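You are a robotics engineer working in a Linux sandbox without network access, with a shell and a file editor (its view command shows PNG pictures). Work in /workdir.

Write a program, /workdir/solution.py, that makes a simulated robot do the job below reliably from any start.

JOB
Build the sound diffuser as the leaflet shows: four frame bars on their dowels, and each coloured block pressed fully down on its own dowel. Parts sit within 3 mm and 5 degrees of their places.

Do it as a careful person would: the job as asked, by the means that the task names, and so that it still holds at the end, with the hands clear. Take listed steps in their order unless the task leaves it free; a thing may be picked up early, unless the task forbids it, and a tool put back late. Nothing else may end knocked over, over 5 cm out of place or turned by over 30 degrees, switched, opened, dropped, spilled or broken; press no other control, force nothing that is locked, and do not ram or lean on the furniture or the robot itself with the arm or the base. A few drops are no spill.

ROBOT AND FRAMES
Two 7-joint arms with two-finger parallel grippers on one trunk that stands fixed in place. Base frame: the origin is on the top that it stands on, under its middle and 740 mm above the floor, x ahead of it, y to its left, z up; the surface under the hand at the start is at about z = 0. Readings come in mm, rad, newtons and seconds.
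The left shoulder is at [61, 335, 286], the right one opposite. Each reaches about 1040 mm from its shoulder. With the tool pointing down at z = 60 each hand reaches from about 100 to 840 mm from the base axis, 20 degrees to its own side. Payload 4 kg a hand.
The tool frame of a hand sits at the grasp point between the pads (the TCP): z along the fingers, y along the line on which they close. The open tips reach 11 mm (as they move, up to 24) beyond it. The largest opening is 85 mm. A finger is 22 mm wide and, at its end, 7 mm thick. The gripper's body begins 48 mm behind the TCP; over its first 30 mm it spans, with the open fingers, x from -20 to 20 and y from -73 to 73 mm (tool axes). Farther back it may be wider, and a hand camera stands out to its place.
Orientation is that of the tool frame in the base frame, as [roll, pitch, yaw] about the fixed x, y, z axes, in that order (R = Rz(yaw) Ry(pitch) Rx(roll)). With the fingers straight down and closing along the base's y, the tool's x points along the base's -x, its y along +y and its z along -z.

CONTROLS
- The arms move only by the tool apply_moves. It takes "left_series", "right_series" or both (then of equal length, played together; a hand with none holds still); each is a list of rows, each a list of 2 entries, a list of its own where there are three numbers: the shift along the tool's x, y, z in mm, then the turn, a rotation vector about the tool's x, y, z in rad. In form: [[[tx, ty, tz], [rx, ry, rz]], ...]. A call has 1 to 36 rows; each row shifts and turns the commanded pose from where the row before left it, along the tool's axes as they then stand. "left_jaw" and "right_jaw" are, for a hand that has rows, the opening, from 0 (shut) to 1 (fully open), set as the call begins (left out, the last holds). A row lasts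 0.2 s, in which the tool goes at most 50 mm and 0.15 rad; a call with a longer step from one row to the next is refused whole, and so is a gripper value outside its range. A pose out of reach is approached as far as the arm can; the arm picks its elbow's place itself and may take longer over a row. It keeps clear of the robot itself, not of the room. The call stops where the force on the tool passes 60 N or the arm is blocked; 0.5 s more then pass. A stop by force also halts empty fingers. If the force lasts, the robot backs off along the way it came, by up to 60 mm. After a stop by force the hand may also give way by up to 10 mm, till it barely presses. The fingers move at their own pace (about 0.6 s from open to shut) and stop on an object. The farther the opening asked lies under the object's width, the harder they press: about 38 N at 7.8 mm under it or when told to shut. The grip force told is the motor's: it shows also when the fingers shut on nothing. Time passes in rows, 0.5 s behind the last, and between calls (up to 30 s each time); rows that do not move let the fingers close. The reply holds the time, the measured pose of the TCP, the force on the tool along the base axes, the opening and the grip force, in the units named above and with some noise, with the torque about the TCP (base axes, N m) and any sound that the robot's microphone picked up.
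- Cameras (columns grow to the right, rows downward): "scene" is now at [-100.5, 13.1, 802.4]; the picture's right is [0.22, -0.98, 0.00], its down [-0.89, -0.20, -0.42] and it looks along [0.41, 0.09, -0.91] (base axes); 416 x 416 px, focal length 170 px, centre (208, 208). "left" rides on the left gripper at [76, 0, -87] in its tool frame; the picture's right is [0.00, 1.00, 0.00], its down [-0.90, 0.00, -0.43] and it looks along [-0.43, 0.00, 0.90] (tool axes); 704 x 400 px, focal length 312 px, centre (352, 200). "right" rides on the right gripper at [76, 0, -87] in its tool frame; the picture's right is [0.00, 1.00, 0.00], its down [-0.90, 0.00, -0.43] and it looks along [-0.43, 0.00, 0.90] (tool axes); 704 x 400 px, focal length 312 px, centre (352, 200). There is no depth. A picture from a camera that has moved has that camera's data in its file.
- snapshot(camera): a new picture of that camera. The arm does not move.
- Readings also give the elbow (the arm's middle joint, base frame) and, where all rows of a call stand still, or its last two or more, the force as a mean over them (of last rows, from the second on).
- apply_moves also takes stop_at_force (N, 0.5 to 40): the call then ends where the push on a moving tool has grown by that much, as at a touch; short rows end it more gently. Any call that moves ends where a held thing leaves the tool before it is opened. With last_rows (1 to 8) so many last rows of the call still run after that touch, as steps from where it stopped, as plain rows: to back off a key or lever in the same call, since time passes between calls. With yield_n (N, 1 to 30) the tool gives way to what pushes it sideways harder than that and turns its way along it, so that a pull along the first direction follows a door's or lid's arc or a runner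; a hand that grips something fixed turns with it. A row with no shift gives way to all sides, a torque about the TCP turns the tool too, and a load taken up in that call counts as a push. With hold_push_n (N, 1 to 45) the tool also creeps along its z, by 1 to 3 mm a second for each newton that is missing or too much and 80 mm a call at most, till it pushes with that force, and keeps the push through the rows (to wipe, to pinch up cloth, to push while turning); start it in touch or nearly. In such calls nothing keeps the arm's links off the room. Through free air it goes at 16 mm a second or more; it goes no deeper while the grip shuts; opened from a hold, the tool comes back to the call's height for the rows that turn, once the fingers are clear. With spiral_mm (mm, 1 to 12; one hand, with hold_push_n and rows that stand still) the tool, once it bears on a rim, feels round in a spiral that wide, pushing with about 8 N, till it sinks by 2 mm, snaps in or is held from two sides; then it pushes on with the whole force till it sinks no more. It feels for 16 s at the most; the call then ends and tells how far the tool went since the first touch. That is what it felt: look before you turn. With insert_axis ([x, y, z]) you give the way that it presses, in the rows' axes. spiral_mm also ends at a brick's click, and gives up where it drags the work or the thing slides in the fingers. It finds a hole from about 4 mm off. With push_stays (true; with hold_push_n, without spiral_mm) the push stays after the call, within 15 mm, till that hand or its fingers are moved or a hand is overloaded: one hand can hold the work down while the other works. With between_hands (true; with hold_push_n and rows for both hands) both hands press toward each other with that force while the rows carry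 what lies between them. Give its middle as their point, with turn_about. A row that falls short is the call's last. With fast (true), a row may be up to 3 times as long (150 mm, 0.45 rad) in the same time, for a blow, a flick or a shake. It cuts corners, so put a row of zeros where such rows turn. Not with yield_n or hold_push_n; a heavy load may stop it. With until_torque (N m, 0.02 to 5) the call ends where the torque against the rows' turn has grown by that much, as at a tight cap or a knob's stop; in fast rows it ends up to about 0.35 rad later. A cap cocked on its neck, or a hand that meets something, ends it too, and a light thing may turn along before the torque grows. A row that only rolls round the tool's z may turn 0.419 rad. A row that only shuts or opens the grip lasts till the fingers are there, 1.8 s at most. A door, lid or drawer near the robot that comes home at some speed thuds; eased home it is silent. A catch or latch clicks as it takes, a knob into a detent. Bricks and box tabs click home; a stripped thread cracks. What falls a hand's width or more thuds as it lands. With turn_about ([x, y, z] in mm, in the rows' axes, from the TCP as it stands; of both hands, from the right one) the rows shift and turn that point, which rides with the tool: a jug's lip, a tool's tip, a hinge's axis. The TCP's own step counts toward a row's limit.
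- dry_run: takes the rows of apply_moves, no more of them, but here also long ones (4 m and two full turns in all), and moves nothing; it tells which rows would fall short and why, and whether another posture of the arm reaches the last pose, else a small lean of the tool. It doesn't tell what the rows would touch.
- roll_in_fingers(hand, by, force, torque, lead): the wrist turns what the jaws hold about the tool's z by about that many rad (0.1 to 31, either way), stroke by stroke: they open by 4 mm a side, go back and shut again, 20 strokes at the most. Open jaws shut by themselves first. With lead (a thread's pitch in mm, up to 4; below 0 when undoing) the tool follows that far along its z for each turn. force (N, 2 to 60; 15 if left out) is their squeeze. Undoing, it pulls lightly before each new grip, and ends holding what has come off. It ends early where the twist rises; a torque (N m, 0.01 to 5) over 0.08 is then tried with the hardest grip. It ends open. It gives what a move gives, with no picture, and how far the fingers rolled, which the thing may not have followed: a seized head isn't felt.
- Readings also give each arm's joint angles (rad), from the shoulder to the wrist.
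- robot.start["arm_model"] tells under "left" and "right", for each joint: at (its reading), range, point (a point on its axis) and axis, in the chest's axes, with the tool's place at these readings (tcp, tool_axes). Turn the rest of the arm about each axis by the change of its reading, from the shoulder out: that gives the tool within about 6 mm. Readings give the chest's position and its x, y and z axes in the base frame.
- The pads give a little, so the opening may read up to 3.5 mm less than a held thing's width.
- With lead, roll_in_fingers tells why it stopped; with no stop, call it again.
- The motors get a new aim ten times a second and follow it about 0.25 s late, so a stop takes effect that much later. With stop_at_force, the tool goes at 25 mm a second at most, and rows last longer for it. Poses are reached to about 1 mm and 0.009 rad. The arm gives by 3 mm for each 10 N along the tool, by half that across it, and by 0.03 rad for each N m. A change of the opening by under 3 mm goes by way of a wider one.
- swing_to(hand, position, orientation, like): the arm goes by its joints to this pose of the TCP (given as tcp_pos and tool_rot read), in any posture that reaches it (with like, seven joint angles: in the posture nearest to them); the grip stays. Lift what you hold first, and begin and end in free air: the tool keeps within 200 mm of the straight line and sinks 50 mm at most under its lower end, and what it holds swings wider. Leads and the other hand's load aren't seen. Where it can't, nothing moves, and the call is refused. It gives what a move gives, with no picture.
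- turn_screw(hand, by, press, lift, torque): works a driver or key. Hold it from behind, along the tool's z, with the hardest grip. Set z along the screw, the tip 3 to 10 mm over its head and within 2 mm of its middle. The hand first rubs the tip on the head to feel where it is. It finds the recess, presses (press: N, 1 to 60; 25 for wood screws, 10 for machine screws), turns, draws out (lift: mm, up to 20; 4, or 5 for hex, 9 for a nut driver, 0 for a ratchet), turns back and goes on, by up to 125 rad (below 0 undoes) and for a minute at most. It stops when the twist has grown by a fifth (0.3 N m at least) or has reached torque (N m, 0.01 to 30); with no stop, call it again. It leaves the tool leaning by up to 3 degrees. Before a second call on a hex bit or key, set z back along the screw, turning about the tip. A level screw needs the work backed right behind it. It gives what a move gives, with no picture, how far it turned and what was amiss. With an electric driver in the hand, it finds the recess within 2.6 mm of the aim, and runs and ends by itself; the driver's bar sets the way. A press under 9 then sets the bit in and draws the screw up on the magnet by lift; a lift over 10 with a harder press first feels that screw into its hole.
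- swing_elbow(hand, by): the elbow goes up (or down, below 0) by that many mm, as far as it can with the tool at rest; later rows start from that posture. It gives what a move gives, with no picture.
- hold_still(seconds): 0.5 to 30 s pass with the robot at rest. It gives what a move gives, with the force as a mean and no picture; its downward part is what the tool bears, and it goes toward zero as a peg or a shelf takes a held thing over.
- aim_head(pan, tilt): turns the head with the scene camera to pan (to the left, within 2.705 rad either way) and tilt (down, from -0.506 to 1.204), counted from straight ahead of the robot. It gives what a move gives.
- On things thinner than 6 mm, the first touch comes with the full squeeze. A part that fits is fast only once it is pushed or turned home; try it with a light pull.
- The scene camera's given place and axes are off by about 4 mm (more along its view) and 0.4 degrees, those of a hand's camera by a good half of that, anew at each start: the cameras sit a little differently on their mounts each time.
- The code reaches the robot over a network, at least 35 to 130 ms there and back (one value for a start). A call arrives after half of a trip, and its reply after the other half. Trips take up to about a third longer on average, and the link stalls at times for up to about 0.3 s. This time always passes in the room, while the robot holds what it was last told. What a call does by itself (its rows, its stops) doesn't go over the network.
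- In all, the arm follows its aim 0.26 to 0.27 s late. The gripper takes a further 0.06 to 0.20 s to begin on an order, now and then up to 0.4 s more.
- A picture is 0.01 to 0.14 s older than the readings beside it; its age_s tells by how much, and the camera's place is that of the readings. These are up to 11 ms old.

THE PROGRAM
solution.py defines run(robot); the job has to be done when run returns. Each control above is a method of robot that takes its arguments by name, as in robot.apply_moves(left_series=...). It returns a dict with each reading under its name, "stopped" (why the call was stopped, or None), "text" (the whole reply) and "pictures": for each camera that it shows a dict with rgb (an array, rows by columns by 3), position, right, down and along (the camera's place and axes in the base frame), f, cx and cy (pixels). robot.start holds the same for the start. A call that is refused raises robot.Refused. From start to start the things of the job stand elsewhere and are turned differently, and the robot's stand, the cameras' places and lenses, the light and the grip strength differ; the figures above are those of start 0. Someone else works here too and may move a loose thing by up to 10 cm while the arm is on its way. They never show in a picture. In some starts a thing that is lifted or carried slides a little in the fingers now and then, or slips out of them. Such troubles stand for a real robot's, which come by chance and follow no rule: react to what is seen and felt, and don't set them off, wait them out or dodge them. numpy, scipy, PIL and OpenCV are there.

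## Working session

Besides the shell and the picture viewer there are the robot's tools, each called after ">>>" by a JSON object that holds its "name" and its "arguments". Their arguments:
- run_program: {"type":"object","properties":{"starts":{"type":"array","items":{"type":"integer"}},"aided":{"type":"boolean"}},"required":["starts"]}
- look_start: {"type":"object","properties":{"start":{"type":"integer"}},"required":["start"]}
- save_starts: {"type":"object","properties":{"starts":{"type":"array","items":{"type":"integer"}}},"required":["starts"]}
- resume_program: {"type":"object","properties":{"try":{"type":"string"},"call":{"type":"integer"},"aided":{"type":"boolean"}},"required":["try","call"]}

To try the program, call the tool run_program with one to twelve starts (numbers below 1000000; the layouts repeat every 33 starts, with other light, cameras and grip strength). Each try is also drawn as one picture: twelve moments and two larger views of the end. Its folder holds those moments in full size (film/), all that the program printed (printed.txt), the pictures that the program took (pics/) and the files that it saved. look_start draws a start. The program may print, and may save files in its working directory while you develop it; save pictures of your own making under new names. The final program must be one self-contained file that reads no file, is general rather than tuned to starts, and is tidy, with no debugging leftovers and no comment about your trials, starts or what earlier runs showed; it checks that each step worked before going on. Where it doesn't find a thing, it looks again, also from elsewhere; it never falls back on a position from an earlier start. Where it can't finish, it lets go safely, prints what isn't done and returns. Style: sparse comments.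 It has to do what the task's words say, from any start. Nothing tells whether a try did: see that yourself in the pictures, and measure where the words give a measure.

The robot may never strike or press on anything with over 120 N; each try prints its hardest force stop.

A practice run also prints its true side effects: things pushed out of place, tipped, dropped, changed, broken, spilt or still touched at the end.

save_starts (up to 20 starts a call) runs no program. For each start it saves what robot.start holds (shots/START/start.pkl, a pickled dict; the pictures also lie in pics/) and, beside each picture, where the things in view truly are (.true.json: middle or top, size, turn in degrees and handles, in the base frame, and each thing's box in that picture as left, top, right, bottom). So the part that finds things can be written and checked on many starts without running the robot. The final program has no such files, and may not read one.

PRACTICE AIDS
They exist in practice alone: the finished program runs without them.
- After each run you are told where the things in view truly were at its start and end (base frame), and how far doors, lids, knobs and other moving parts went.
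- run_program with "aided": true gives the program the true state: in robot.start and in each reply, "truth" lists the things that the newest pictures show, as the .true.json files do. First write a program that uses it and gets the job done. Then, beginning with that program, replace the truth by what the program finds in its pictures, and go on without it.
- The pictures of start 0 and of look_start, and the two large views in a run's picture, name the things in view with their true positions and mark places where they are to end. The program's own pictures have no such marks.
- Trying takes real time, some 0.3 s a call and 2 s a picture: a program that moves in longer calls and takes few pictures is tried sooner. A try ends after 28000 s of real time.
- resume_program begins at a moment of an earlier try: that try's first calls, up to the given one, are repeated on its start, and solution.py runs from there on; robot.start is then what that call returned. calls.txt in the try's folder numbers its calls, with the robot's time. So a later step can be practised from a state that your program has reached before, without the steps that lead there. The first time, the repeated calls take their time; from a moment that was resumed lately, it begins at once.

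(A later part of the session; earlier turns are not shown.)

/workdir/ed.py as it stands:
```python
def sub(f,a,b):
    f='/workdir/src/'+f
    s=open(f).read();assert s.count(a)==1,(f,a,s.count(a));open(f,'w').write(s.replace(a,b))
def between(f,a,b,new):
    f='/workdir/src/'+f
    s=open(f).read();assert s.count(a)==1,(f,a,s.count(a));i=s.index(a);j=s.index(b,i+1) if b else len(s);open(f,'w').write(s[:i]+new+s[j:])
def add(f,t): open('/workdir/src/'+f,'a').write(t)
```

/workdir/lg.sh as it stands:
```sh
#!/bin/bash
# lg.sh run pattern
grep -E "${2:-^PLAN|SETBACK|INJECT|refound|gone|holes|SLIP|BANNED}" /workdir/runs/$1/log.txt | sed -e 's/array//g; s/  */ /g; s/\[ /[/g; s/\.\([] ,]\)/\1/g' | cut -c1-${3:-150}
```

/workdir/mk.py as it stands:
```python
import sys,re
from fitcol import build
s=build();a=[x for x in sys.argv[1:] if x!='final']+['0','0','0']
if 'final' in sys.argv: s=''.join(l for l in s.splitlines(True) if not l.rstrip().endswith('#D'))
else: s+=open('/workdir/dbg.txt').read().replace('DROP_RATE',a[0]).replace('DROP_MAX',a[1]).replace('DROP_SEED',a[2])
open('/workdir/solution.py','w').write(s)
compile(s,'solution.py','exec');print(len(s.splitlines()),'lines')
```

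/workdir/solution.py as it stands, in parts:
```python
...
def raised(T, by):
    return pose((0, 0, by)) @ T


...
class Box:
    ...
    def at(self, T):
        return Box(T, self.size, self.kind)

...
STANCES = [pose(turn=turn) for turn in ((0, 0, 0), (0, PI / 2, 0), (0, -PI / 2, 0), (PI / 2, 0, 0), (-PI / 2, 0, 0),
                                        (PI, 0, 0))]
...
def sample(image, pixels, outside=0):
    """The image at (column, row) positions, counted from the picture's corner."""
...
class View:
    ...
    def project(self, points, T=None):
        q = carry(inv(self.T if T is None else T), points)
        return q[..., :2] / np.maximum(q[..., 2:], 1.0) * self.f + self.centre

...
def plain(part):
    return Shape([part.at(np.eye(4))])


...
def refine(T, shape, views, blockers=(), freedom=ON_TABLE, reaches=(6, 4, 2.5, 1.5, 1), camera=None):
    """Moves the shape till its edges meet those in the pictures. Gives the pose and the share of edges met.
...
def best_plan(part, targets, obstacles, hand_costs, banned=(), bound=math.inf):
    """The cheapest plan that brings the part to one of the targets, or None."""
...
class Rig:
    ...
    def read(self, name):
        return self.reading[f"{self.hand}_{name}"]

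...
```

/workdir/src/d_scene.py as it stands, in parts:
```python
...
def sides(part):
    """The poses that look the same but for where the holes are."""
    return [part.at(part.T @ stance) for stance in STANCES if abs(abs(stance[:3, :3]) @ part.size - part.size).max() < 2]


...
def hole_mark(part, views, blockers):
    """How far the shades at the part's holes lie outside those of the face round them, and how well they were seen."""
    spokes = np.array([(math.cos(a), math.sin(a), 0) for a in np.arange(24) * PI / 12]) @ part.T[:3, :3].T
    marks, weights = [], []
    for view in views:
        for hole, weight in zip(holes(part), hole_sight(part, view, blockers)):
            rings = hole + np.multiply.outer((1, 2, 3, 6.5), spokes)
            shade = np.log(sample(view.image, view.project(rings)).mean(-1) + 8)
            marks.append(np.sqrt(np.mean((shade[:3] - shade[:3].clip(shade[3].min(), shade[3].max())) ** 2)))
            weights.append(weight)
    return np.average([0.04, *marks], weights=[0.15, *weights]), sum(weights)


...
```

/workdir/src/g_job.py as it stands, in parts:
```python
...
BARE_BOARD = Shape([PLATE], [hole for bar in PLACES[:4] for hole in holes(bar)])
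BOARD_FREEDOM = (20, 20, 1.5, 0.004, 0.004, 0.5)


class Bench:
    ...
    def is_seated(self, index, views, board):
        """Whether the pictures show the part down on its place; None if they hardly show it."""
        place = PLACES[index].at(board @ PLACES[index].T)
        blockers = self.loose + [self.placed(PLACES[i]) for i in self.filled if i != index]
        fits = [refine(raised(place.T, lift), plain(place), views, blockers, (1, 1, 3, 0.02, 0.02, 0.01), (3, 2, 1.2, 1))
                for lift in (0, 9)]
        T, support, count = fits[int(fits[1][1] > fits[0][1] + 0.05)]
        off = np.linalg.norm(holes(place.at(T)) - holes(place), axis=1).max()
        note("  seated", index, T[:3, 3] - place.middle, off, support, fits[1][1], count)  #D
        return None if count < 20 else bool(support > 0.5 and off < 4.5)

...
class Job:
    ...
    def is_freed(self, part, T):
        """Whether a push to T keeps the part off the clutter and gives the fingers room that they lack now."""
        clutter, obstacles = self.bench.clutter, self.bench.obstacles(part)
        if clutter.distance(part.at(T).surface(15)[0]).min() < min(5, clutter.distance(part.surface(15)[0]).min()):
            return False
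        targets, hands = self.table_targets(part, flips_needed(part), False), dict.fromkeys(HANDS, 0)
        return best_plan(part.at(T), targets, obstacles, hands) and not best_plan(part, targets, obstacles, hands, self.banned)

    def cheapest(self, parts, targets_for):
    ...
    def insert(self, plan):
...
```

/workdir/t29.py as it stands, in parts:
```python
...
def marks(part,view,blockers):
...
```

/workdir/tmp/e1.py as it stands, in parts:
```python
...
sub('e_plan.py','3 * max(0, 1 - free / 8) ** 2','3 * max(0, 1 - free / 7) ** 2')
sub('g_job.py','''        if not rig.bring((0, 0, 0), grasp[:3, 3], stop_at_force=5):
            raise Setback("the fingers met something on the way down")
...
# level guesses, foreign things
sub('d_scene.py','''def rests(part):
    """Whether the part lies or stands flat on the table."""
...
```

```bash
cd /workdir && cat > tmp/e.py <<'E'
import sys;sys.path.insert(0,'/workdir')
from ed import *
sub('d_scene.py','''    """How far the shades at the part's holes lie outside those of the face round them, and how well they were seen."""''',
'''    """How far shade or tint at the part's holes differ from the face round them, and how well they were seen."""''')
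sub('d_scene.py','''            shade = np.log(sample(view.image, view.project(rings)).mean(-1) + 8)
            marks.append(np.sqrt(np.mean((shade[:3] - shade[:3].clip(shade[3].min(), shade[3].max())) ** 2)))
''','''            r, g, b = np.moveaxis(np.log(sample(view.image, view.project(rings)) + 8), -1, 0)
            excess = [shade[:3] - shade[:3].clip(shade[3].min(), shade[3].max()) for shade in ((r + g + b) / 3, r - b)]
            marks.append(np.sqrt(np.mean(np.square(excess), (1, 2)).max()))
''')
sub('d_scene.py','''    return [part.at(part.T @ stance) for stance in STANCES if abs(abs(stance[:3, :3]) @ part.size - part.size).max() < 2]
''','''    alike = [stance for stance in STANCES if np.allclose(abs(stance[:3, :3]) @ part.size, part.size, atol=2)]
    return [part.at(part.T @ stance) for stance in alike]
''')
sub('g_job.py','''        return best_plan(part.at(T), targets, obstacles, hands) and not best_plan(part, targets, obstacles, hands, self.banned)
''','''        return (best_plan(part.at(T), targets, obstacles, hands)
                and not best_plan(part, targets, obstacles, hands, self.banned))
''')
sub('g_job.py','''        fits = [refine(raised(place.T, lift), plain(place), views, blockers, (1, 1, 3, 0.02, 0.02, 0.01), (3, 2, 1.2, 1))
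                for lift in (0, 9)]
''','''        fits = [refine(raised(place.T, lift), plain(place), views, blockers, SEAT_FREEDOM, (3, 2, 1.2, 1))
                for lift in (0, 9)]
''')
sub('g_job.py','''BOARD_FREEDOM = (20, 20, 1.5, 0.004, 0.004, 0.5)
''','''BOARD_FREEDOM = (20, 20, 1.5, 0.004, 0.004, 0.5)
SEAT_FREEDOM = (1, 1, 3, 0.02, 0.02, 0.01)
''')
E
python tmp/e.py && python mk.py final && awk 'length>120{print FILENAME": "FNR": "length}' solution.py; python -m pyflakes solution.py 2>&1 | head; python -m pycodestyle --max-line-length=120 solution.py 2>&1 | head; cat fitcol.py; cat colours.txt
python - <<'E'
import ast,re,collections
s=open('/workdir/solution.py').read();t=ast.parse(s)
names=[]
for n in ast.walk(t):
    if isinstance(n,(ast.FunctionDef,ast.ClassDef)):names.append(n.name)
    if isinstance(n,ast.Name) and isinstance(n.ctx,ast.Store):names.append(n.id)
    if isinstance(n,ast.Attribute) and isinstance(n.ctx,ast.Store):names.append(n.attr)
for n in set(names):
    if len(re.findall(r'\b'+n+r'\b',s))<2:print('unused',n)
for f in ast.walk(t):
    if isinstance(f,ast.FunctionDef):
        st={n.id for n in ast.walk(f) if isinstance(n,ast.Name) and isinstance(n.ctx,ast.Store)}|{a.arg for a in f.args.args}
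        ld={n.id for n in ast.walk(f) if isinstance(n,ast.Name) and isinstance(n.ctx,ast.Load)}
        if st-ld-{'_','self'}:print(f.name,st-ld)
E
```

```text
1784 lines
python3.13: No module named pyflakes
python3.13: No module named pycodestyle
import sys,glob,pickle,numpy as np,cv2
def build(col=None):
    s=''.join(open(f).read() for f in sorted(glob.glob('/workdir/src/*.py')))
    return s.replace('#COL#',open('/workdir/colours.txt').read().rstrip('\n'))
    "table": ((-0.038, 0.015, -0.007), (0.204, 0.094, 0.032), (-0.52, -0.62, 0.86)),
    "board": ((0.124, -0.018, 0.033), (0.134, 0.04, 0.02), (-0.48, -0.73, 0.76)),
    "bar": ((-0.685, -0.14, 0.09), (0.347, 0.123, 0.059), (-0.83, -0.75, 0.87)),
    "white": ((0.305, -0.308, -0.131), (0.364, 0.092, 0.047), (-0.9, -0.9, 0.96)),
    "orange": ((-0.28, 0.388, 0.392), (0.34, 0.19, 0.061), (-0.6, -0.78, 0.8)),
    "teal": ((-0.242, -0.361, -0.813), (0.347, 0.09, 0.172), (-0.82, -0.46, 0.63)),
    "black": ((-0.866, -0.357, -0.122), (0.297, 0.114, 0.054), (-0.67, -0.72, 0.87)),
    "grey": ((0.072, -0.459, -0.217), (0.154, 0.026, 0.01), (-0.16, -0.03, 0.66)),
unused run
```

```bash
cd /workdir && python mk.py 0.22 5 77
```

```text
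1874 lines
```

>>> {"name": "run_program", "arguments": {"starts": [2,5,7,12,26,32]}}

```text
start 2: the program ran to its end; ended at 1360 s after 723 calls; force stops 0; side effects: none; picture: runs/022_start2/film.png
truly, at the start (base frame, mm): diffuser back board middle [334.0, -22.0, 15.0], turned -95.0 degrees; frame bar middle [299.0, 357.0, 9.0], turned -176.0 degrees; frame bar middle [389.0, -251.0, 9.0], turned -7.0 degrees; frame bar middle [262.0, 302.0, 9.0], turned 179.0 degrees; frame bar middle [369.0, -338.0, 9.0], turned 169.0 degrees; white block middle [363.0, 153.0, 18.0], turned -147.0 degrees; white block middle [496.0, -309.0, 18.0], turned 25.0 degrees; white block middle [136.0, 199.0, 18.0], turned 108.0 degrees; orange block middle [138.0, -209.0, 30.0], turned -135.0 degrees; orange block middle [473.0, 173.0, 30.0], turned 17.0 degrees; orange block middle [98.0, -121.0, 30.0], turned 179.0 degrees; orange block middle [140.0, 124.0, 30.0], turned -46.0 degrees; teal block middle [287.0, -187.0, 43.0], turned -142.0 degrees; teal block middle [210.0, 120.0, 43.0], turned 177.0 degrees; teal block middle [353.0, -187.0, 43.0], turned -153.0 degrees; teal block middle [280.0, 195.0, 43.0], turned 35.0 degrees
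truly, at the end (base frame, mm): diffuser back board middle [335.0, -22.0, 15.0], turned -95.0 degrees; frame bar middle [332.0, 63.0, 29.0], turned 175.0 degrees; frame bar middle [337.0, -107.0, 29.0], turned -5.0 degrees; frame bar middle [250.0, -25.0, 29.0], turned 85.0 degrees; frame bar middle [420.0, -20.0, 29.0], turned 86.0 degrees; white block middle [358.0, 32.0, 38.0], turned 175.0 degrees; white block middle [277.0, -36.0, 38.0], turned -94.0 degrees; white block middle [386.0, -83.0, 38.0], turned -4.0 degrees; orange block middle [315.0, -39.0, 50.0], turned 175.0 degrees; orange block middle [392.0, -8.0, 50.0], turned -94.0 degrees; orange block middle [283.0, 38.0, 50.0], turned 85.0 degrees; orange block middle [274.0, -74.0, 50.0], turned -4.0 degrees; teal block middle [312.0, -77.0, 63.0], turned 85.0 degrees; teal block middle [355.0, -5.0, 63.0], turned 85.0 degrees; teal block middle [389.0, -45.0, 63.0], turned -94.0 degrees; teal block middle [321.0, 35.0, 63.0], turned -95.0 degrees
DROP bar bar slipped out; white is not where it was; DROP orange orange slipped out; orange is not where it was; DROP orange orange slipped out; DROP black black slipped out; DROP black black slipped out; All parts are fitted.

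start 5: the program ran to its end; ended at 1194 s after 676 calls; force stops 0; side effects: none; picture: runs/022_start5/film.png
truly, at the start (base frame, mm): diffuser back board middle [314.0, 88.0, 15.0], turned -91.0 degrees; frame bar middle [306.0, 326.0, 9.0], turned -4.0 degrees; frame bar middle [268.0, -174.0, 9.0], turned -167.0 degrees; frame bar middle [286.0, 436.0, 9.0], turned -179.0 degrees; frame bar middle [285.0, -231.0, 9.0], turned -2.0 degrees; white block middle [89.0, 162.0, 18.0], turned 176.0 degrees; white block middle [451.0, 86.0, 18.0], turned 116.0 degrees; white block middle [419.0, 258.0, 18.0], turned 172.0 degrees; orange block middle [162.0, 114.0, 30.0], turned -153.0 degrees; orange block middle [174.0, 358.0, 30.0], turned 0.0 degrees; orange block middle [452.0, -4.0, 30.0], turned -169.0 degrees; orange block middle [346.0, 243.0, 30.0], turned -141.0 degrees; teal block middle [320.0, -50.0, 43.0], turned 31.0 degrees; teal block middle [479.0, 399.0, 43.0], turned 100.0 degrees; teal block middle [203.0, -83.0, 43.0], turned -122.0 degrees; teal block middle [277.0, 252.0, 43.0], turned -88.0 degrees
truly, at the end (base frame, mm): diffuser back board middle [314.0, 89.0, 15.0], turned -91.0 degrees; frame bar middle [321.0, 4.0, 29.0], turned -1.0 degrees; frame bar middle [307.0, 173.0, 29.0], turned 179.0 degrees; frame bar middle [399.0, 96.0, 29.0], turned -91.0 degrees; frame bar middle [230.0, 82.0, 29.0], turned 89.0 degrees; white block middle [369.0, 31.0, 38.0], turned -91.0 degrees; white block middle [257.0, 71.0, 38.0], turned 89.0 degrees; white block middle [334.0, 145.0, 38.0], turned 89.0 degrees; orange block middle [295.0, 70.0, 50.0], turned 89.0 degrees; orange block middle [259.0, 146.0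, 50.0], turned -91.0 degrees; orange block middle [370.0, 106.0, 50.0], turned -92.0 degrees; orange block middle [256.0, 34.0, 50.0], turned 89.0 degrees; teal block middle [333.0, 107.0, 63.0], turned -1.0 degrees; teal block middle [370.0, 69.0, 63.0], turned 88.0 degrees; teal block middle [296.0, 145.0, 63.0], turned -2.0 degrees; teal block middle [294.0, 33.0, 63.0], turned 89.0 degrees
DROP bar bar slipped out; DROP white white slipped out; DROP orange orange slipped out; orange slipped out; DROP orange orange slipped out; DROP teal teal slipped out; All parts are fitted.

start 7: the program ran to its end; ended at 1421 s after 739 calls; force stops 0; side effects: none; picture: runs/022_start7/film.png
truly, at the start (base frame, mm): diffuser back board middle [325.0, 90.0, 15.0], turned -90.0 degrees; frame bar middle [347.0, 362.0, 9.0], turned -177.0 degrees; frame bar middle [135.0, -111.0, 9.0], turned 60.0 degrees; frame bar middle [419.0, 438.0, 9.0], turned 20.0 degrees; frame bar middle [300.0, -183.0, 9.0], turned -3.0 degrees; white block middle [240.0, 229.0, 18.0], turned -153.0 degrees; white block middle [170.0, 36.0, 18.0], turned 102.0 degrees; white block middle [53.0, 200.0, 18.0], turned 8.0 degrees; orange block middle [167.0, 179.0, 30.0], turned 148.0 degrees; orange block middle [196.0, 379.0, 30.0], turned 168.0 degrees; orange block middle [447.0, -86.0, 30.0], turned 145.0 degrees; orange block middle [336.0, 310.0, 30.0], turned -173.0 degrees; teal block middle [354.0, -105.0, 43.0], turned 143.0 degrees; teal block middle [412.0, 256.0, 43.0], turned -160.0 degrees; teal block middle [571.0, -178.0, 43.0], turned -19.0 degrees; teal block middle [466.0, 171.0, 43.0], turned -59.0 degrees
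truly, at the end (base frame, mm): diffuser back board middle [325.0, 90.0, 15.0], turned -89.0 degrees; frame bar middle [335.0, 5.0, 29.0], turned 1.0 degrees; frame bar middle [315.0, 174.0, 29.0], turned 1.0 degrees; frame bar middle [241.0, 80.0, 29.0], turned -89.0 degrees; frame bar middle [410.0, 100.0, 29.0], turned -90.0 degrees; white block middle [269.0, 70.0, 38.0], turned 90.0 degrees; white block middle [343.0, 146.0, 38.0], turned 1.0 degrees; white block middle [382.0, 34.0, 38.0], turned 1.0 degrees; orange block middle [307.0, 71.0, 50.0], turned 1.0 degrees; orange block middle [270.0, 33.0, 50.0], turned -180.0 degrees; orange block middle [381.0, 109.0, 50.0], turned 1.0 degrees; orange block middle [268.0, 145.0, 50.0], turned 90.0 degrees; teal block middle [382.0, 72.0, 63.0], turned 91.0 degrees; teal block middle [307.0, 33.0, 63.0], turned 0.0 degrees; teal block middle [344.0, 109.0, 63.0], turned -89.0 degrees; teal block middle [306.0, 146.0, 63.0], turned -179.0 degrees
bar slipped out; DROP bar bar slipped out; DROP white white slipped out; white has slid too far in fingers; DROP white white slipped out; DROP teal teal slipped out; DROP teal teal slipped out; All parts are fitted.

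start 12: the program ran to its end; ended at 1474 s after 687 calls; force stops 0; side effects: none; picture: runs/022_start12/film.png
truly, at the start (base frame, mm): diffuser back board middle [286.0, 172.0, 15.0], turned 178.0 degrees; frame bar middle [313.0, 484.0, 9.0], turned -172.0 degrees; frame bar middle [337.0, -88.0, 9.0], turned -178.0 degrees; frame bar middle [339.0, 550.0, 9.0], turned 169.0 degrees; frame bar middle [310.0, -141.0, 9.0], turned 174.0 degrees; white block middle [231.0, 364.0, 18.0], turned 5.0 degrees; white block middle [434.0, 219.0, 18.0], turned 87.0 degrees; orange block middle [364.0, 29.0, 30.0], turned -55.0 degrees; orange block middle [413.0, 411.0, 30.0], turned -51.0 degrees; orange block middle [116.0, -11.0, 30.0], turned 20.0 degrees; orange block middle [361.0, 319.0, 30.0], turned 55.0 degrees; teal block middle [136.0, 121.0, 43.0], turned -122.0 degrees; teal block middle [449.0, 478.0, 43.0], turned -109.0 degrees; teal block middle [448.0, 30.0, 43.0], turned 136.0 degrees; teal block middle [432.0, 278.0, 43.0], turned 5.0 degrees; black block middle [434.0, 135.0, 55.0], turned 28.0 degrees
truly, at the end (base frame, mm): diffuser back board middle [287.0, 173.0, 15.0], turned 178.0 degrees; frame bar middle [373.0, 178.0, 35.0], turned -93.0 degrees; frame bar middle [281.0, 258.0, 29.0], turned 178.0 degrees; frame bar middle [202.0, 167.0, 29.0], turned 88.0 degrees; frame bar middle [293.0, 88.0, 29.0], turned -2.0 degrees; white block middle [229.0, 118.0, 38.0], turned -92.0 degrees; white block middle [343.0, 152.0, 38.0], turned -2.0 degrees; white block middle [270.0, 230.0, 38.0], turned 88.0 degrees; orange block middle [304.0, 116.0, 50.0], turned 88.0 degrees; orange block middle [345.0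, 227.0, 51.0], turned 178.0 degrees; orange block middle [233.0, 231.0, 50.0], turned 178.0 degrees; orange block middle [269.0, 192.0, 50.0], turned -2.0 degrees; teal block middle [266.0, 117.0, 63.0], turned 88.0 degrees; teal block middle [231.0, 193.0, 63.0], turned 88.0 degrees; teal block middle [344.0, 190.0, 63.0], turned 88.0 degrees; teal block middle [305.0, 153.0, 63.0], turned 178.0 degrees
bar is not where it was; DROP white white slipped out; white has slid too far in fingers; DROP black black slipped out; a does not sit; no bar can be taken; no bar can be taken; no bar can be taken; no bar can be taken; no bar can be taken; Stopped: no bar part can be taken
Not fitted: bar

start 26: the program ran to its end; ended at 619 s after 312 calls; force stops 0; side effects: none; picture: runs/022_start26/film.png
truly, at the start (base frame, mm): diffuser back board middle [316.0, 96.0, 15.0], turned -99.0 degrees; frame bar middle [294.0, 411.0, 9.0], turned 178.0 degrees; frame bar middle [389.0, -113.0, 9.0], turned 0.0 degrees; frame bar middle [460.0, 363.0, 9.0], turned 97.0 degrees; frame bar middle [258.0, -172.0, 9.0], turned 175.0 degrees; white block middle [149.0, 60.0, 18.0], turned 4.0 degrees; white block middle [473.0, 232.0, 18.0], turned 133.0 degrees; orange block middle [232.0, -82.0, 30.0], turned -109.0 degrees; orange block middle [362.0, 359.0, 30.0], turned 92.0 degrees; orange block middle [166.0, -29.0, 30.0], turned -153.0 degrees; orange block middle [412.0, 521.0, 30.0], turned -82.0 degrees; teal block middle [441.0, -65.0, 43.0], turned 13.0 degrees; teal block middle [406.0, 288.0, 43.0], turned -95.0 degrees; teal block middle [132.0, 246.0, 43.0], turned 61.0 degrees; teal block middle [187.0, 336.0, 43.0], turned -48.0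 degrees; black block middle [140.0, 174.0, 55.0], turned -27.0 degrees
truly, at the end (base frame, mm): diffuser back board middle [316.0, 96.0, 15.0], turned -99.0 degrees; frame bar middle [401.0, 91.0, 29.0], turned 81.0 degrees; frame bar middle [311.0, 11.0, 29.0], turned -9.0 degrees; frame bar middle [231.0, 100.0, 29.0], turned 81.0 degrees; frame bar middle [321.0, 181.0, 29.0], turned 171.0 degrees; white block middle [344.0, 148.0, 38.0], turned 171.0 degrees; white block middle [197.0, 137.0, 18.0], turned -76.0 degrees; white block middle [258.0, 86.0, 38.0], turned -99.0 degrees; orange block middle [232.0, -82.0, 30.0], turned -109.0 degrees; orange block middle [362.0, 359.0, 30.0], turned 92.0 degrees; orange block middle [166.0, -29.0, 30.0], turned -153.0 degrees; orange block middle [412.0, 521.0, 30.0], turned -82.0 degrees; teal block middle [441.0, -65.0, 43.0], turned 13.0 degrees; teal block middle [406.0, 288.0, 43.0], turned -95.0 degrees; teal block middle [132.0, 246.0, 43.0], turned 61.0 degrees; teal block middle [187.0, 336.0, 43.0], turned -48.0 degrees
DROP bar bar slipped out; bar slipped out; bar slipped out; DROP white white slipped out; DROP white white slipped out; no white can be taken; no white can be taken; no white can be taken; no white can be taken; no white can be taken; Stopped: no white part can be taken
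Not fitted: white, orange, orange, orange, orange, teal, teal, teal, teal, black, black, black

start 32: the program ran to its end; ended at 1392 s after 782 calls; force stops 0; side effects: none; picture: runs/022_start32/film.png
truly, at the start (base frame, mm): diffuser back board middle [325.0, -10.0, 15.0], turned -90.0 degrees; frame bar middle [140.0, 204.0, 9.0], turned -179.0 degrees; frame bar middle [305.0, -243.0, 9.0], turned 6.0 degrees; frame bar middle [372.0, 351.0, 9.0], turned 179.0 degrees; frame bar middle [329.0, -309.0, 9.0], turned -163.0 degrees; white block middle [442.0, 133.0, 18.0], turned 92.0 degrees; white block middle [34.0, -163.0, 18.0], turned 148.0 degrees; white block middle [276.0, 233.0, 18.0], turned -1.0 degrees; orange block middle [383.0, -158.0, 30.0], turned -177.0 degrees; orange block middle [191.0, 92.0, 30.0], turned 170.0 degrees; orange block middle [458.0, -112.0, 30.0], turned -21.0 degrees; orange block middle [467.0, 59.0, 30.0], turned -139.0 degrees; teal block middle [193.0, -180.0, 43.0], turned -118.0 degrees; teal block middle [345.0, 147.0, 43.0], turned -114.0 degrees; teal block middle [166.0, -85.0, 43.0], turned 59.0 degrees; teal block middle [463.0, 296.0, 43.0], turned -50.0 degrees
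truly, at the end (base frame, mm): diffuser back board middle [326.0, -10.0, 15.0], turned -90.0 degrees; frame bar middle [241.0, -18.0, 29.0], turned 90.0 degrees; frame bar middle [316.0, 75.0, 29.0], turned 0.0 degrees; frame bar middle [335.0, -95.0, 29.0], turned 180.0 degrees; frame bar middle [410.0, 0.0, 29.0], turned 90.0 degrees; white block middle [269.0, -28.0, 38.0], turned 0.0 degrees; white block middle [344.0, 46.0, 38.0], turned -90.0 degrees; white block middle [382.0, -66.0, 38.0], turned -90.0 degrees; orange block middle [307.0, -28.0, 50.0], turned 90.0 degrees; orange block middle [269.0, -66.0, 50.0], turned 90.0 degrees; orange block middle [269.0, 47.0, 50.0], turned -180.0 degrees; orange block middle [382.0, 9.0, 50.0], turned 90.0 degrees; teal block middle [307.0, 47.0, 63.0], turned 90.0 degrees; teal block middle [344.0, 9.0, 63.0], turned 180.0 degrees; teal block middle [307.0, -66.0, 63.0], turned 90.0 degrees; teal block middle [382.0, -29.0, 63.0], turned -90.0 degrees
bar slipped out; DROP bar bar slipped out; white slipped out; DROP white white slipped out; DROP teal teal slipped out; teal slipped out; DROP teal teal slipped out; DROP teal teal slipped out; black slipped out; All parts are fitted.
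```

```bash
cd /workdir; ./lg.sh 022_start12 '^PLAN|SETBACK|INJECT|refound|gone|holes|SLIP|BANNED|seated' 170 | head -90
```

```text
PLAN bar right [336 -88 9] 2 [280 257 29] 2.3 (-3.11, 0.0) (3.11, -0.0) [-13 0 19.49] 16.0 
 held [-0.92 0.13 4.06] [-0.07 -1.44 0.01] 0.78 1.0 SLIP
 seated 2 [0.19 0.19 -0.28] 1.19 0.81 0.85 102
PLAN bar right [309 -141 9] 0 [292 88 29] 2.8 (3.02, -0.15) (-0.04, -0.15) [0.34 0 20.67] 16.0 
 seated 0 [0.38 -0.08 -2.97] 4.56 0.72 0.73 104
 seated 0 [-0.16 -0.63 -0.73] 1.59 0.86 0.82 317
PLAN bar left [338 550 9] 3 [202 167 29] 3.8 (2.95, -0.3) (1.53, -0.3) [13.08 0 17.95] 16.0 
SETBACK the bar part is not where it was
gone bar [339.08 551.06 9 ] 0.0
refound [('bar', ([421, 571, 9]), ([0, 0, 1]), np.float64(0.68))] {'bar': 1}
 holes bar [1 0 0 -1] [0.04 0.04 0.04 0 ] [0 0 0 3.52]
 holes bar [1 0 0 -1] [0.04 0.04 0.01 0 ] [0 0 1.06 5.36]
 holes bar [1 0 0 -1] [0.04 0.01 0.01 0 ] [0 0.95 1.06 6.81]
PLAN bar left [421 571 9] 3 [200 167 29] 3.5 (2.98, -0.3) (1.54, -0.3) [13.08 0 17.95] 16.0 
 seated 3 [0.14 0.63 6.68] 7.74 0.96 0.96 78
 seated 3 [-0.23 -0.1 0.27] 0.57 0.97 0.99 261
PLAN bar left [312 484 9] 1 [370 179 29] 3.7 (-2.99, -0.15) (-1.61, -0.15) [13.19 0 18.72] 16.0 
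 seated 1 [0.8 -0.02 0.91] 1.93 0.98 0.99 80
PLAN white left [433 219 18] 5 [341 153 37] 1.7 (-1.64, 0.0) (3.11, -0.0) [0 0 19.21] 16.0 
PLAN white left [229 364 18] 6 [268 229 37] 2.4 (-3.06, -0.45) (1.54, -0.45) [1.3 0 14.51] 16.0 
INJECT 18 21 [293.14 211.1 181.43]
SETBACK the white part slipped out
refound [('white', ([310, 423, 18]), ([0, 0, 1]), np.float64(0.44))] {'white': 1}
refound [('white', ([310, 422, 18]), ([0, 0, 1]), np.float64(0.56))] {'white': 1}
 holes white [1 0 0 0 0 -1] [0.04 0.02 0.02 0.04 0.01 0 ] [0 0.1 0.11 0 0.82 1.52]
 holes white [1 0 0 0 0 -1] [0.04 0.02 0.01 0.04 0.01 0 ] [0 0.1 0.73 0 0.82 2.41]
 holes white [1 0 0 0 0 -1] [0.04 0.02 0.01 0.08 0.01 0 ] [0 0.1 0.73 0.62 0.82 3.32]
 holes white [1 0 0 0 0 -1] [0.04 0.01 0.01 0.22 0.01 0 ] [0 0.72 0.73 0.62 0.82 4.3 ]
PLAN white left [311 421 18] None [187 -130 18] 1.1 (-2.63, -0.15) (-0.0, -0.15) [0.52 0 12.98] 16.0 
PLAN white left [185 461 18] 6 [268 230 37] 2.4 (-1.97, -0.45) (1.54, -0.45) [1.3 -0 14.51] 16.0 
 held [0.93 -0.07 -4.45] [0.01 -4.43 0.06] 0.77 0.97 SLIP
SETBACK the white part has slid too far in the fingers
refound [] {}
PLAN white left [318 198 280] None [403 -91 18] 2.5 (-1.92, 0.0) (-3.14, -0.37) [1.56 0.04 9.57] 0 
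 holes white [1 0 0 0 0 -1] [0.04 0.04 0.01 0.04 0.04 0 ] [0 0 0.72 0 0 1.62]
 holes white [1 0 0 0 0 -1] [0.04 0.01 0.01 0.01 0.04 0 ] [0 0.47 0.72 0.34 0 2.44]
 holes white [1 0 0 0 0 -1] [0.04 0.01 0.01 0.01 0.01 0 ] [0 0.95 0.72 0.33 0.32 3.28]
 holes white [1 0 0 0 0 -1] [0.04 0.01 0.01 0.01 0.01 0 ] [0 0.95 0.72 0.34 0.94 4.16]
 holes white [1 0 0 0 0 -1] [0.04 0.01 0.01 0.01 0.01 0 ] [0 0.95 0.72 0.94 0.94 4.83]
PLAN white right [401 -92 18] 6 [268 230 37] 1.8 (-1.57, 0.0) (-1.61, -0.0) [0 0 19.21] 16.0 
PLAN white right [184 -130 18] None [187 419 18] 12.5 (-1.6, -0.8) (-0.79, 0.77) [2.51 0 17.05] 16.0 
 held [1.4 -0.06 -3.51] [0.12 0.8 -0.13] 0.56 1.0 SLIP
PLAN white left [186 420 18] 4 [227 117 38] 7.4 (-2.36, -0.45) (3.11, -0.45) [4.78 -0 29.72] 16.0 
PLAN orange left [363 29 30] 7 [303 116 50] 0.1 (2.18, 0.0) (-1.6, -0.0) [0 0 17.71] 16.0 
PLAN orange left [412 412 30] 9 [344 227 50] 0.3 (-2.48, -0.15) (1.54, -0.15) [1.87 0 18.77] 16.0 
 seated 9 [0.35 0.02 1.49] 1.59 1.0 1.0 71
PLAN orange left [360 319 30] 8 [268 192 50] 0.5 (2.54, -0.15) (1.54, -0.15) [1.87 0 18.77] 16.0 
PLAN orange right [115 -11 30] 10 [232 231 50] 0.9 (-2.77, -0.15) (-0.03, -0.15) [1.87 0 18.77] 16.0 
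PLAN teal right [134 121 42] 11 [266 117 63] 0.0 (-0.55, 0.0) (3.1, -0.0) [0 0 30.21] 16.0 
PLAN teal right [447 30 42] 13 [344 189 62] 0.0 (-0.77, 0.0) (-1.61, -0.0) [0 0 30.21] 16.0 
PLAN teal left [431 279 42] 12 [305 153 63] 1.0 (-1.5, 0.0) (1.53, -0.0) [0 0 36.21] 16.0 
PLAN teal left [449 480 42] 14 [231 194 62] 3.3 (-0.34, -0.15) (3.11, -0.15) [4.78 -0 45.05] 16.0 
PLAN black left [257 -19 55] 15 [340 115 75] 0.0 (2.28, 0.0) (-1.6, -0.0) [0 0 42.71] 16.0 
PLAN black left [433 135 55] 16 [229 156 75] 0.2 (2.05, 0.0) (-1.61, -0.0) [0 0 42.71] 16.0 
INJECT 26 28 [245.82 139 263.48]
SETBACK the black part slipped out
refound [] {'black': 1}
refound [('black', ([188, 394, 18]), ([-1, -0, 0]), np.float64(0.73))] {'black': 1}
 holes black [0 -0] [0.01 0.04] [0.47 0 ]
 holes black [0 -0] [0.01 0.27] [0.47 0.54]
PLAN black left [527 427 55] 16 [229 156 75] 0.5 (-1.97, -0.15) (1.54, -0.15) [5.6 0 43.49] 16.0 
PLAN black right [188 393 18] None [250 -31 55] 6.5 (-1.04, 0.6) (2.36, -0.97) [-1.98 0 15.9 ] 16.0 
PLAN black right [248 -28 55] 17 [305 191 75] 2.9 (-2.34, 0.0) (-1.61, -0.0) [0 0 56.71] 16.0 
 seated 2 [-0.18 -0.74 -0.76] 1.49 0.95 0.85 110
 seated 0 [-0.16 0.18 1.17] 1.42 0.98 0.96 48
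 seated 3 [-0.03 0.13 0.03] 0.23 1.0 0.71 51
 seated 1 [1.2 -0.6 5.23] 7.49 0.95 0.92 112
 seated 5 [0.5 -0.02 1.77] 1.83 1.0 1.0 25
 seated 6 [0.24 0.33 1.19] 1.23 0.92 0.91 78
 seated 4 [-0.16 -0.45 2.09] 2.14 0.96 1.0 23
 seated 7 [-0 -0.05 -0.16] 0.17 0.96 0.67 24
 seated 9 [0.25 0.05 2.43] 2.5 0.91 0.87 95
 seated 8 [0.02 0.5 0.63] 0.65 1.0 0.98 37
 seated 10 [-0.01 -0.02 1.2 ] 1.2 0.97 0.9 80
 seated 11 [0.36 -0.08 1.09] 1.43 0.92 0.88 130
 seated 13 [-0.17 0.37 1.08] 1.12 0.88 0.87 80
 seated 12 [-0.08 0.05 0.99] 1.22 0.93 0.85 93
 seated 14 [0.29 -0.13 0.47] 0.92 1.0 0.99 83
 seated 15 [0.28 -0.5 0.75] 1.71 0.88 0.87 168
 seated 16 [-0.31 -0.02 0.2 ] 0.35 0.92 0.9 208
 seated 17 [0.27 -0.04 0.88] 1.06 0.87 0.82 175
SETBACK a part does not sit
refound [('bar', ([373, 177, 35]), ([0.06, -1 , -0.01]), np.float64(0.91))] {'bar': 1}
 holes bar [-0.01 1 -1 0.01] [0.04 0.04 0 0.04] [0 0 2.9 0 ]
 holes bar [-0.05 1 -1 0.05] [0.01 0.04 0 0.04] [0.91 0 5.07 0 ]
SETBACK no bar part can be taken
refound [] {}
SETBACK no bar part can be taken
refound [] {}
SETBACK no bar part can be taken
```

```bash
cd /workdir && ./lg.sh 022_start26 '^PLAN|SETBACK|INJECT|refound|gone|holes|SLIP|BANNED|seated' 170 | head -60; cat tmp/v.py
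```

```text
PLAN bar right [258 -171 9] 1 [320 182 29] 2.8 (3.06, -0.3) (2.98, -0.3) [0.66 0 21.79] 16.0 
 seated 1 [-0.43 -0.21 -1.28] 2.45 0.91 0.85 78
PLAN bar right [389 -112 9] 0 [400 93 29] 2.9 (3.14, -0.15) (-1.73, -0.15) [13.19 -0 18.72] 16.0 
INJECT 16 17 [398.51 82.52 172.21]
SETBACK the bar part slipped out
refound [('bar', ([439, 88, 9]), ([0, -1, 0]), np.float64(0.9))] {'bar': 1}
 holes bar [0 1 -1 0] [0.04 0.04 1.29 0.04] [0 0 3.8 0 ]
PLAN bar left [460 364 9] 0 [401 93 29] 3.2 (1.69, 0.15) (-1.73, 0.15) [-0.34 0 20.67] 16.0 
SETBACK the bar part slipped out
refound [('bar', ([461, 370, 9]), ([0, 0, 1]), np.float64(0.95))] {'bar': 1}
 holes bar [1 0 0 -1] [0.04 0.04 0.04 0 ] [0 0 0 3.76]
 holes bar [1 0 0 -1] [0.04 0.01 0.04 0 ] [0 0.9 0 5.08]
PLAN bar left [294 413 9] 0 [402 94 29] 2.8 (3.1, -0.3) (1.41, -0.3) [0.66 0 21.79] 16.0 
 seated 0 [0.1 0.13 -0.79] 0.83 0.97 0.97 75
PLAN bar left [461 370 9] 2 [233 102 29] 2.7 (1.69, -0.15) (1.41, -0.15) [13.19 0 18.72] 16.0 
 seated 2 [0.16 -0.02 -3.13] 3.56 1.0 0.86 76
PLAN bar left [440 89 9] None [121 -157 84] 6.6 (1.21, 0.45) (-3.14, -1.12) [22.43 -0 34.18] 16.0 
SETBACK the bar part slipped out
refound [('bar', ([446, 108, 9]), ([0, 1, -0]), np.float64(0.91))] {'bar': 1}
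 holes bar [-0 -1 1 0] [0.04 0 0.04 0.04] [0 3.81 0 0 ]
 holes bar [-0 -1 1 0] [0.04 0 0.04 0.01] [0 6.32 0 0.83]
 holes bar [-0 -1 1 0] [0.01 0 0.04 0.01] [0.68 7.68 0 0.83]
PLAN bar right [446 107 9] 3 [313 14 29] 4.6 (-1.4, 0.15) (2.98, 0.15) [38.23 -0 26.5 ] 16.0 
 seated 3 [-0 -0.16 0.32] 0.76 0.99 0.97 78
PLAN white right [150 62 18] 5 [343 149 38] 1.4 (0.05, 0.0) (-1.73, -0.0) [0 0 19.21] 16.0 
INJECT 6 21 [212.7 90.37 189.85]
SETBACK the white part slipped out
refound [('white', ([197, 139, 18]), ([0, 0, 1]), np.float64(0.61))] {'white': 1}
 holes white [1 0 0 0 0 -1] [0.04 0.04 0.04 0.04 0.04 0 ] [0 0 0 0 0 2.11]
 holes white [1 0 0 0 0 -1] [0.04 0.04 0.01 0.01 0.04 0 ] [0 0 0.43 0.42 0 3.06]
 holes white [1 0 0 0 0 -1] [0.04 0.04 0.01 0.01 0.04 0 ] [0 0 0.78 0.9 0 3.97]
 holes white [1 0 0 0 0 -1] [0.04 0.01 0.01 0.01 0.31 0 ] [0 0.34 0.78 0.9 0.51 4.79]
PLAN white left [181 495 18] 5 [343 150 37] 2.2 (-1.43, -0.3) (1.41, -0.3) [2.07 0 21.3 ] 16.0 
PLAN white left [474 234 18] 6 [258 88 38] 2.4 (-0.83, -0.15) (2.98, -0.15) [1.05 -0 20.33] 16.0 
INJECT 22 23 [260.09 87.74 180.45]
SETBACK the white part slipped out
refound [('white', ([370, 44, 50]), ([0.53, -0.43, 0.74]), np.float64(0.93))] {'white': 1}
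 holes white [0.74 0.53 -0.53 0.43 -0.43 -0.74] [0.04 0.04 0.01 0.04 0.04 0 ] [0 0 0.69 0 0 2.1 ]
 holes white [0.74 0.52 -0.52 0.43 -0.43 -0.74] [0.04 0.04 0 0.04 0.01 0 ] [0 0 1.71 0 0.99 2.1 ]
 holes white [0.74 0.52 -0.52 0.43 -0.43 -0.74] [0.04 0.04 0 0.01 0.01 0 ] [0 0 2.32 0.34 0.99 2.93]
PLAN white right [370 44 50] 6 [258 88 37] 3.8 (0.41, -0.51) (-0.16, 0.15) [-1.05 0 20.33] 16.0 
SETBACK no white part can be taken
refound [] {}
SETBACK no white part can be taken
refound [] {}
SETBACK no white part can be taken
refound [] {}
SETBACK no white part can be taken
refound [] {}
SETBACK no white part can be taken
import sys;sys.path.insert(0,'/workdir')
from dev import *
R=Run(sys.argv[1]);ims=[]
for i in map(int,sys.argv[3:]):
    v=R[i];im=draw(v,v.loose);im=draw(v,v.load,im,(255,0,255));cv2.putText(im,str(i),(5,25),0,.9,(255,255,0),2);ims.append(im)
grid(ims,2,s=float(sys.argv[2]))
```

```bash
cd /workdir && awk '/^PLAN bar left \[312/{p=1} /^PLAN white left \[433/{p=0} p' runs/022_start12/log.txt | cut -c1-210 | sed 's/  */ /g' | tail -32; grep -nE "^    pic|SETBACK a part" runs/022_start12/log.txt | grep -B3 -A1 SETBACK; grep -nE "^    pic|SETBACK no white" runs/022_start26/log.txt | grep -B2 -A3 -m1 SETBACK
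```

```text
 board [-0.27 -0.7 0.75] -0.01 0.98 321
 mv 273.7 l [369.6 169.4 90.7] e [-0.8 -1. 1.5] [-5. -1. -6.] F [0.1, -0.4, -0.2] w 17.8 q3 0.28 
 pic 45
 held [ 0.02 -0.01 0.36] [-0.01 -0.01 0.01] 0.98 0.98 
 board [0.09 0.02 0.62] -0.04 0.94 291
 mv 276.2 l [372.9 171.8 77.3] e [-1.2 -0.7 1.6] [-5. -1. -8.] F [0.1, 0.0, -0.3] w 17.8 q3 0.26 
 mv 277.1 l [373.1 171.6 73.2] e [-1.1 -0.4 1.7] [-5. 1. -6.] F [0.7, -0.2, -1.0] w 17.8 q3 0.25 
 mv 277.9 l [373.2 171.4 70.2] e [-0.7 -0.7 1.2] [-5. 1. -8.] F [-0.3, 0.0, -0.3] w 17.8 q3 0.24 
 off [ 0.33 -0.05 -0.36]
 mv 279.0 l [373.1 171.4 62.3] e [-0.7 -1. 1.5] [-5. -1. -8.] F [0.7, -0.1, 0.5] w 17.8 q3 0.22 
 mv 279.9 l [371.7 170.2 61.2] e [-1.1 -0.2 0.8] [-5. 1. -8.] F [1.1, 0.2, -0.4] w 17.8 q3 0.21 
 mv 281.1 l [371.7 170.1 52.5] e [-1.1 -1.4 6.4] [-5. 1. -4.] F [-1.2, -0.7, -0.3] w 17.8 q3 0.21 stopped in row 1 (left hand): the force on the tool changed by as much as w 
 down 8.14 [-1.2, -0.7, -0.3]
 mv 282.8 l [371.7 170.1 51.6] e [-0.1 -2.2 3.8] [ 2. -4. -8.] F [-0.8, -2.9, 7.9] w 17.8 q3 0.21 
 tap [0. 0. 0.] -3.43 [-0.8, -2.9, 7.9]
 mv 283.6 l [371.7 170.1 52.5] e [-0.1 -2.3 2.6] [ 2. -4. -9.] F [0.3, -1.7, 6.0] w 17.8 q3 0.21 
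 down 4.41 [0.3, -1.7, 6.0]
 mv 284.7 l [371.7 170.1 48.1] e [ 0.1 -2.4 6.4] [ 0. -4. -9.] F [-0.6, -1.3, 13.5] w 17.8 q3 0.2 
 press 3.79 [-0.6, -1.3, 13.5] [0.27, 0.07, -0.02]
 mv 285.6 l [371.7 170.1 47.5] e [ 0.1 -2.4 7. ] [-1. -4. -9.] F [-2.0, -0.4, 14.5] w 17.8 q3 0.2 
 press 3.78 [-2.0, -0.4, 14.5] [0.22, 0.07, -0.01]
 mv 286.5 l [371.7 170.1 45.5] e [ 0.2 -2.4 8.9] [ -5. -3. -10.] F [-3.2, -1.2, 20.5] w 17.8 q3 0.2 
 press 3.64 [-3.2, -1.2, 20.5] [0.2, 0.11, -0.01]
 mv 287.4 l [371.7 170.1 44.4] e [ 0.2 -2.4 9.9] [ -6. -3. -11.] F [-3.3, -1.0, 22.7] w 17.8 q3 0.19 
 press 3.53 [-3.3, -1.0, 22.7] [0.14, 0.12, -0.04]
 mv 288.7 l [371.7 170.1 53.8] e [ 0.1 -2.3 0.7] [-7. -1. -8.] F [0.3, -2.4, -0.3] w 17.8 q3 0.19 
 RESID left bar [-2.26 1.12 -3.41] 0 [0.3, -2.4, -0.3]
 mv 290.6 l [371.7 170.1 53.8] e [-0.6 -1.3 0.5] [-7. -1. -8.] F [0.2, -0.9, -0.3] w 24.0 q3 0.19 
 mv 292.3 l [371.7 170.1 166.1] e [-1.9 -0.7 0.5] [-3. -5. -5.] F [0.1, -0.4, 0.0] w 24.0 q3 0.39 
 pic 46
 board [-0.06 0. 1.07] 0.1 0.94 373
 seated 1 [ 0.8 -0.02 0.91] 1.93 0.98 0.99 80
911:    pic 151
913:    pic 152
915:    pic 153
935:SETBACK a part does not sit
937:    pic 154
372:    pic 73
376:    pic 74
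392:SETBACK no white part can be taken
394:    pic 75
396:    pic 76
398:    pic 77
```

```bash
cd /workdir && python tmp/v.py 022_start12 1 44 46 151 152 153 157 && cp tmp/m.png tmp/m1.png && python tmp/v.py 022_start26 1 75 76 77 78
```

```text
(no output)
```

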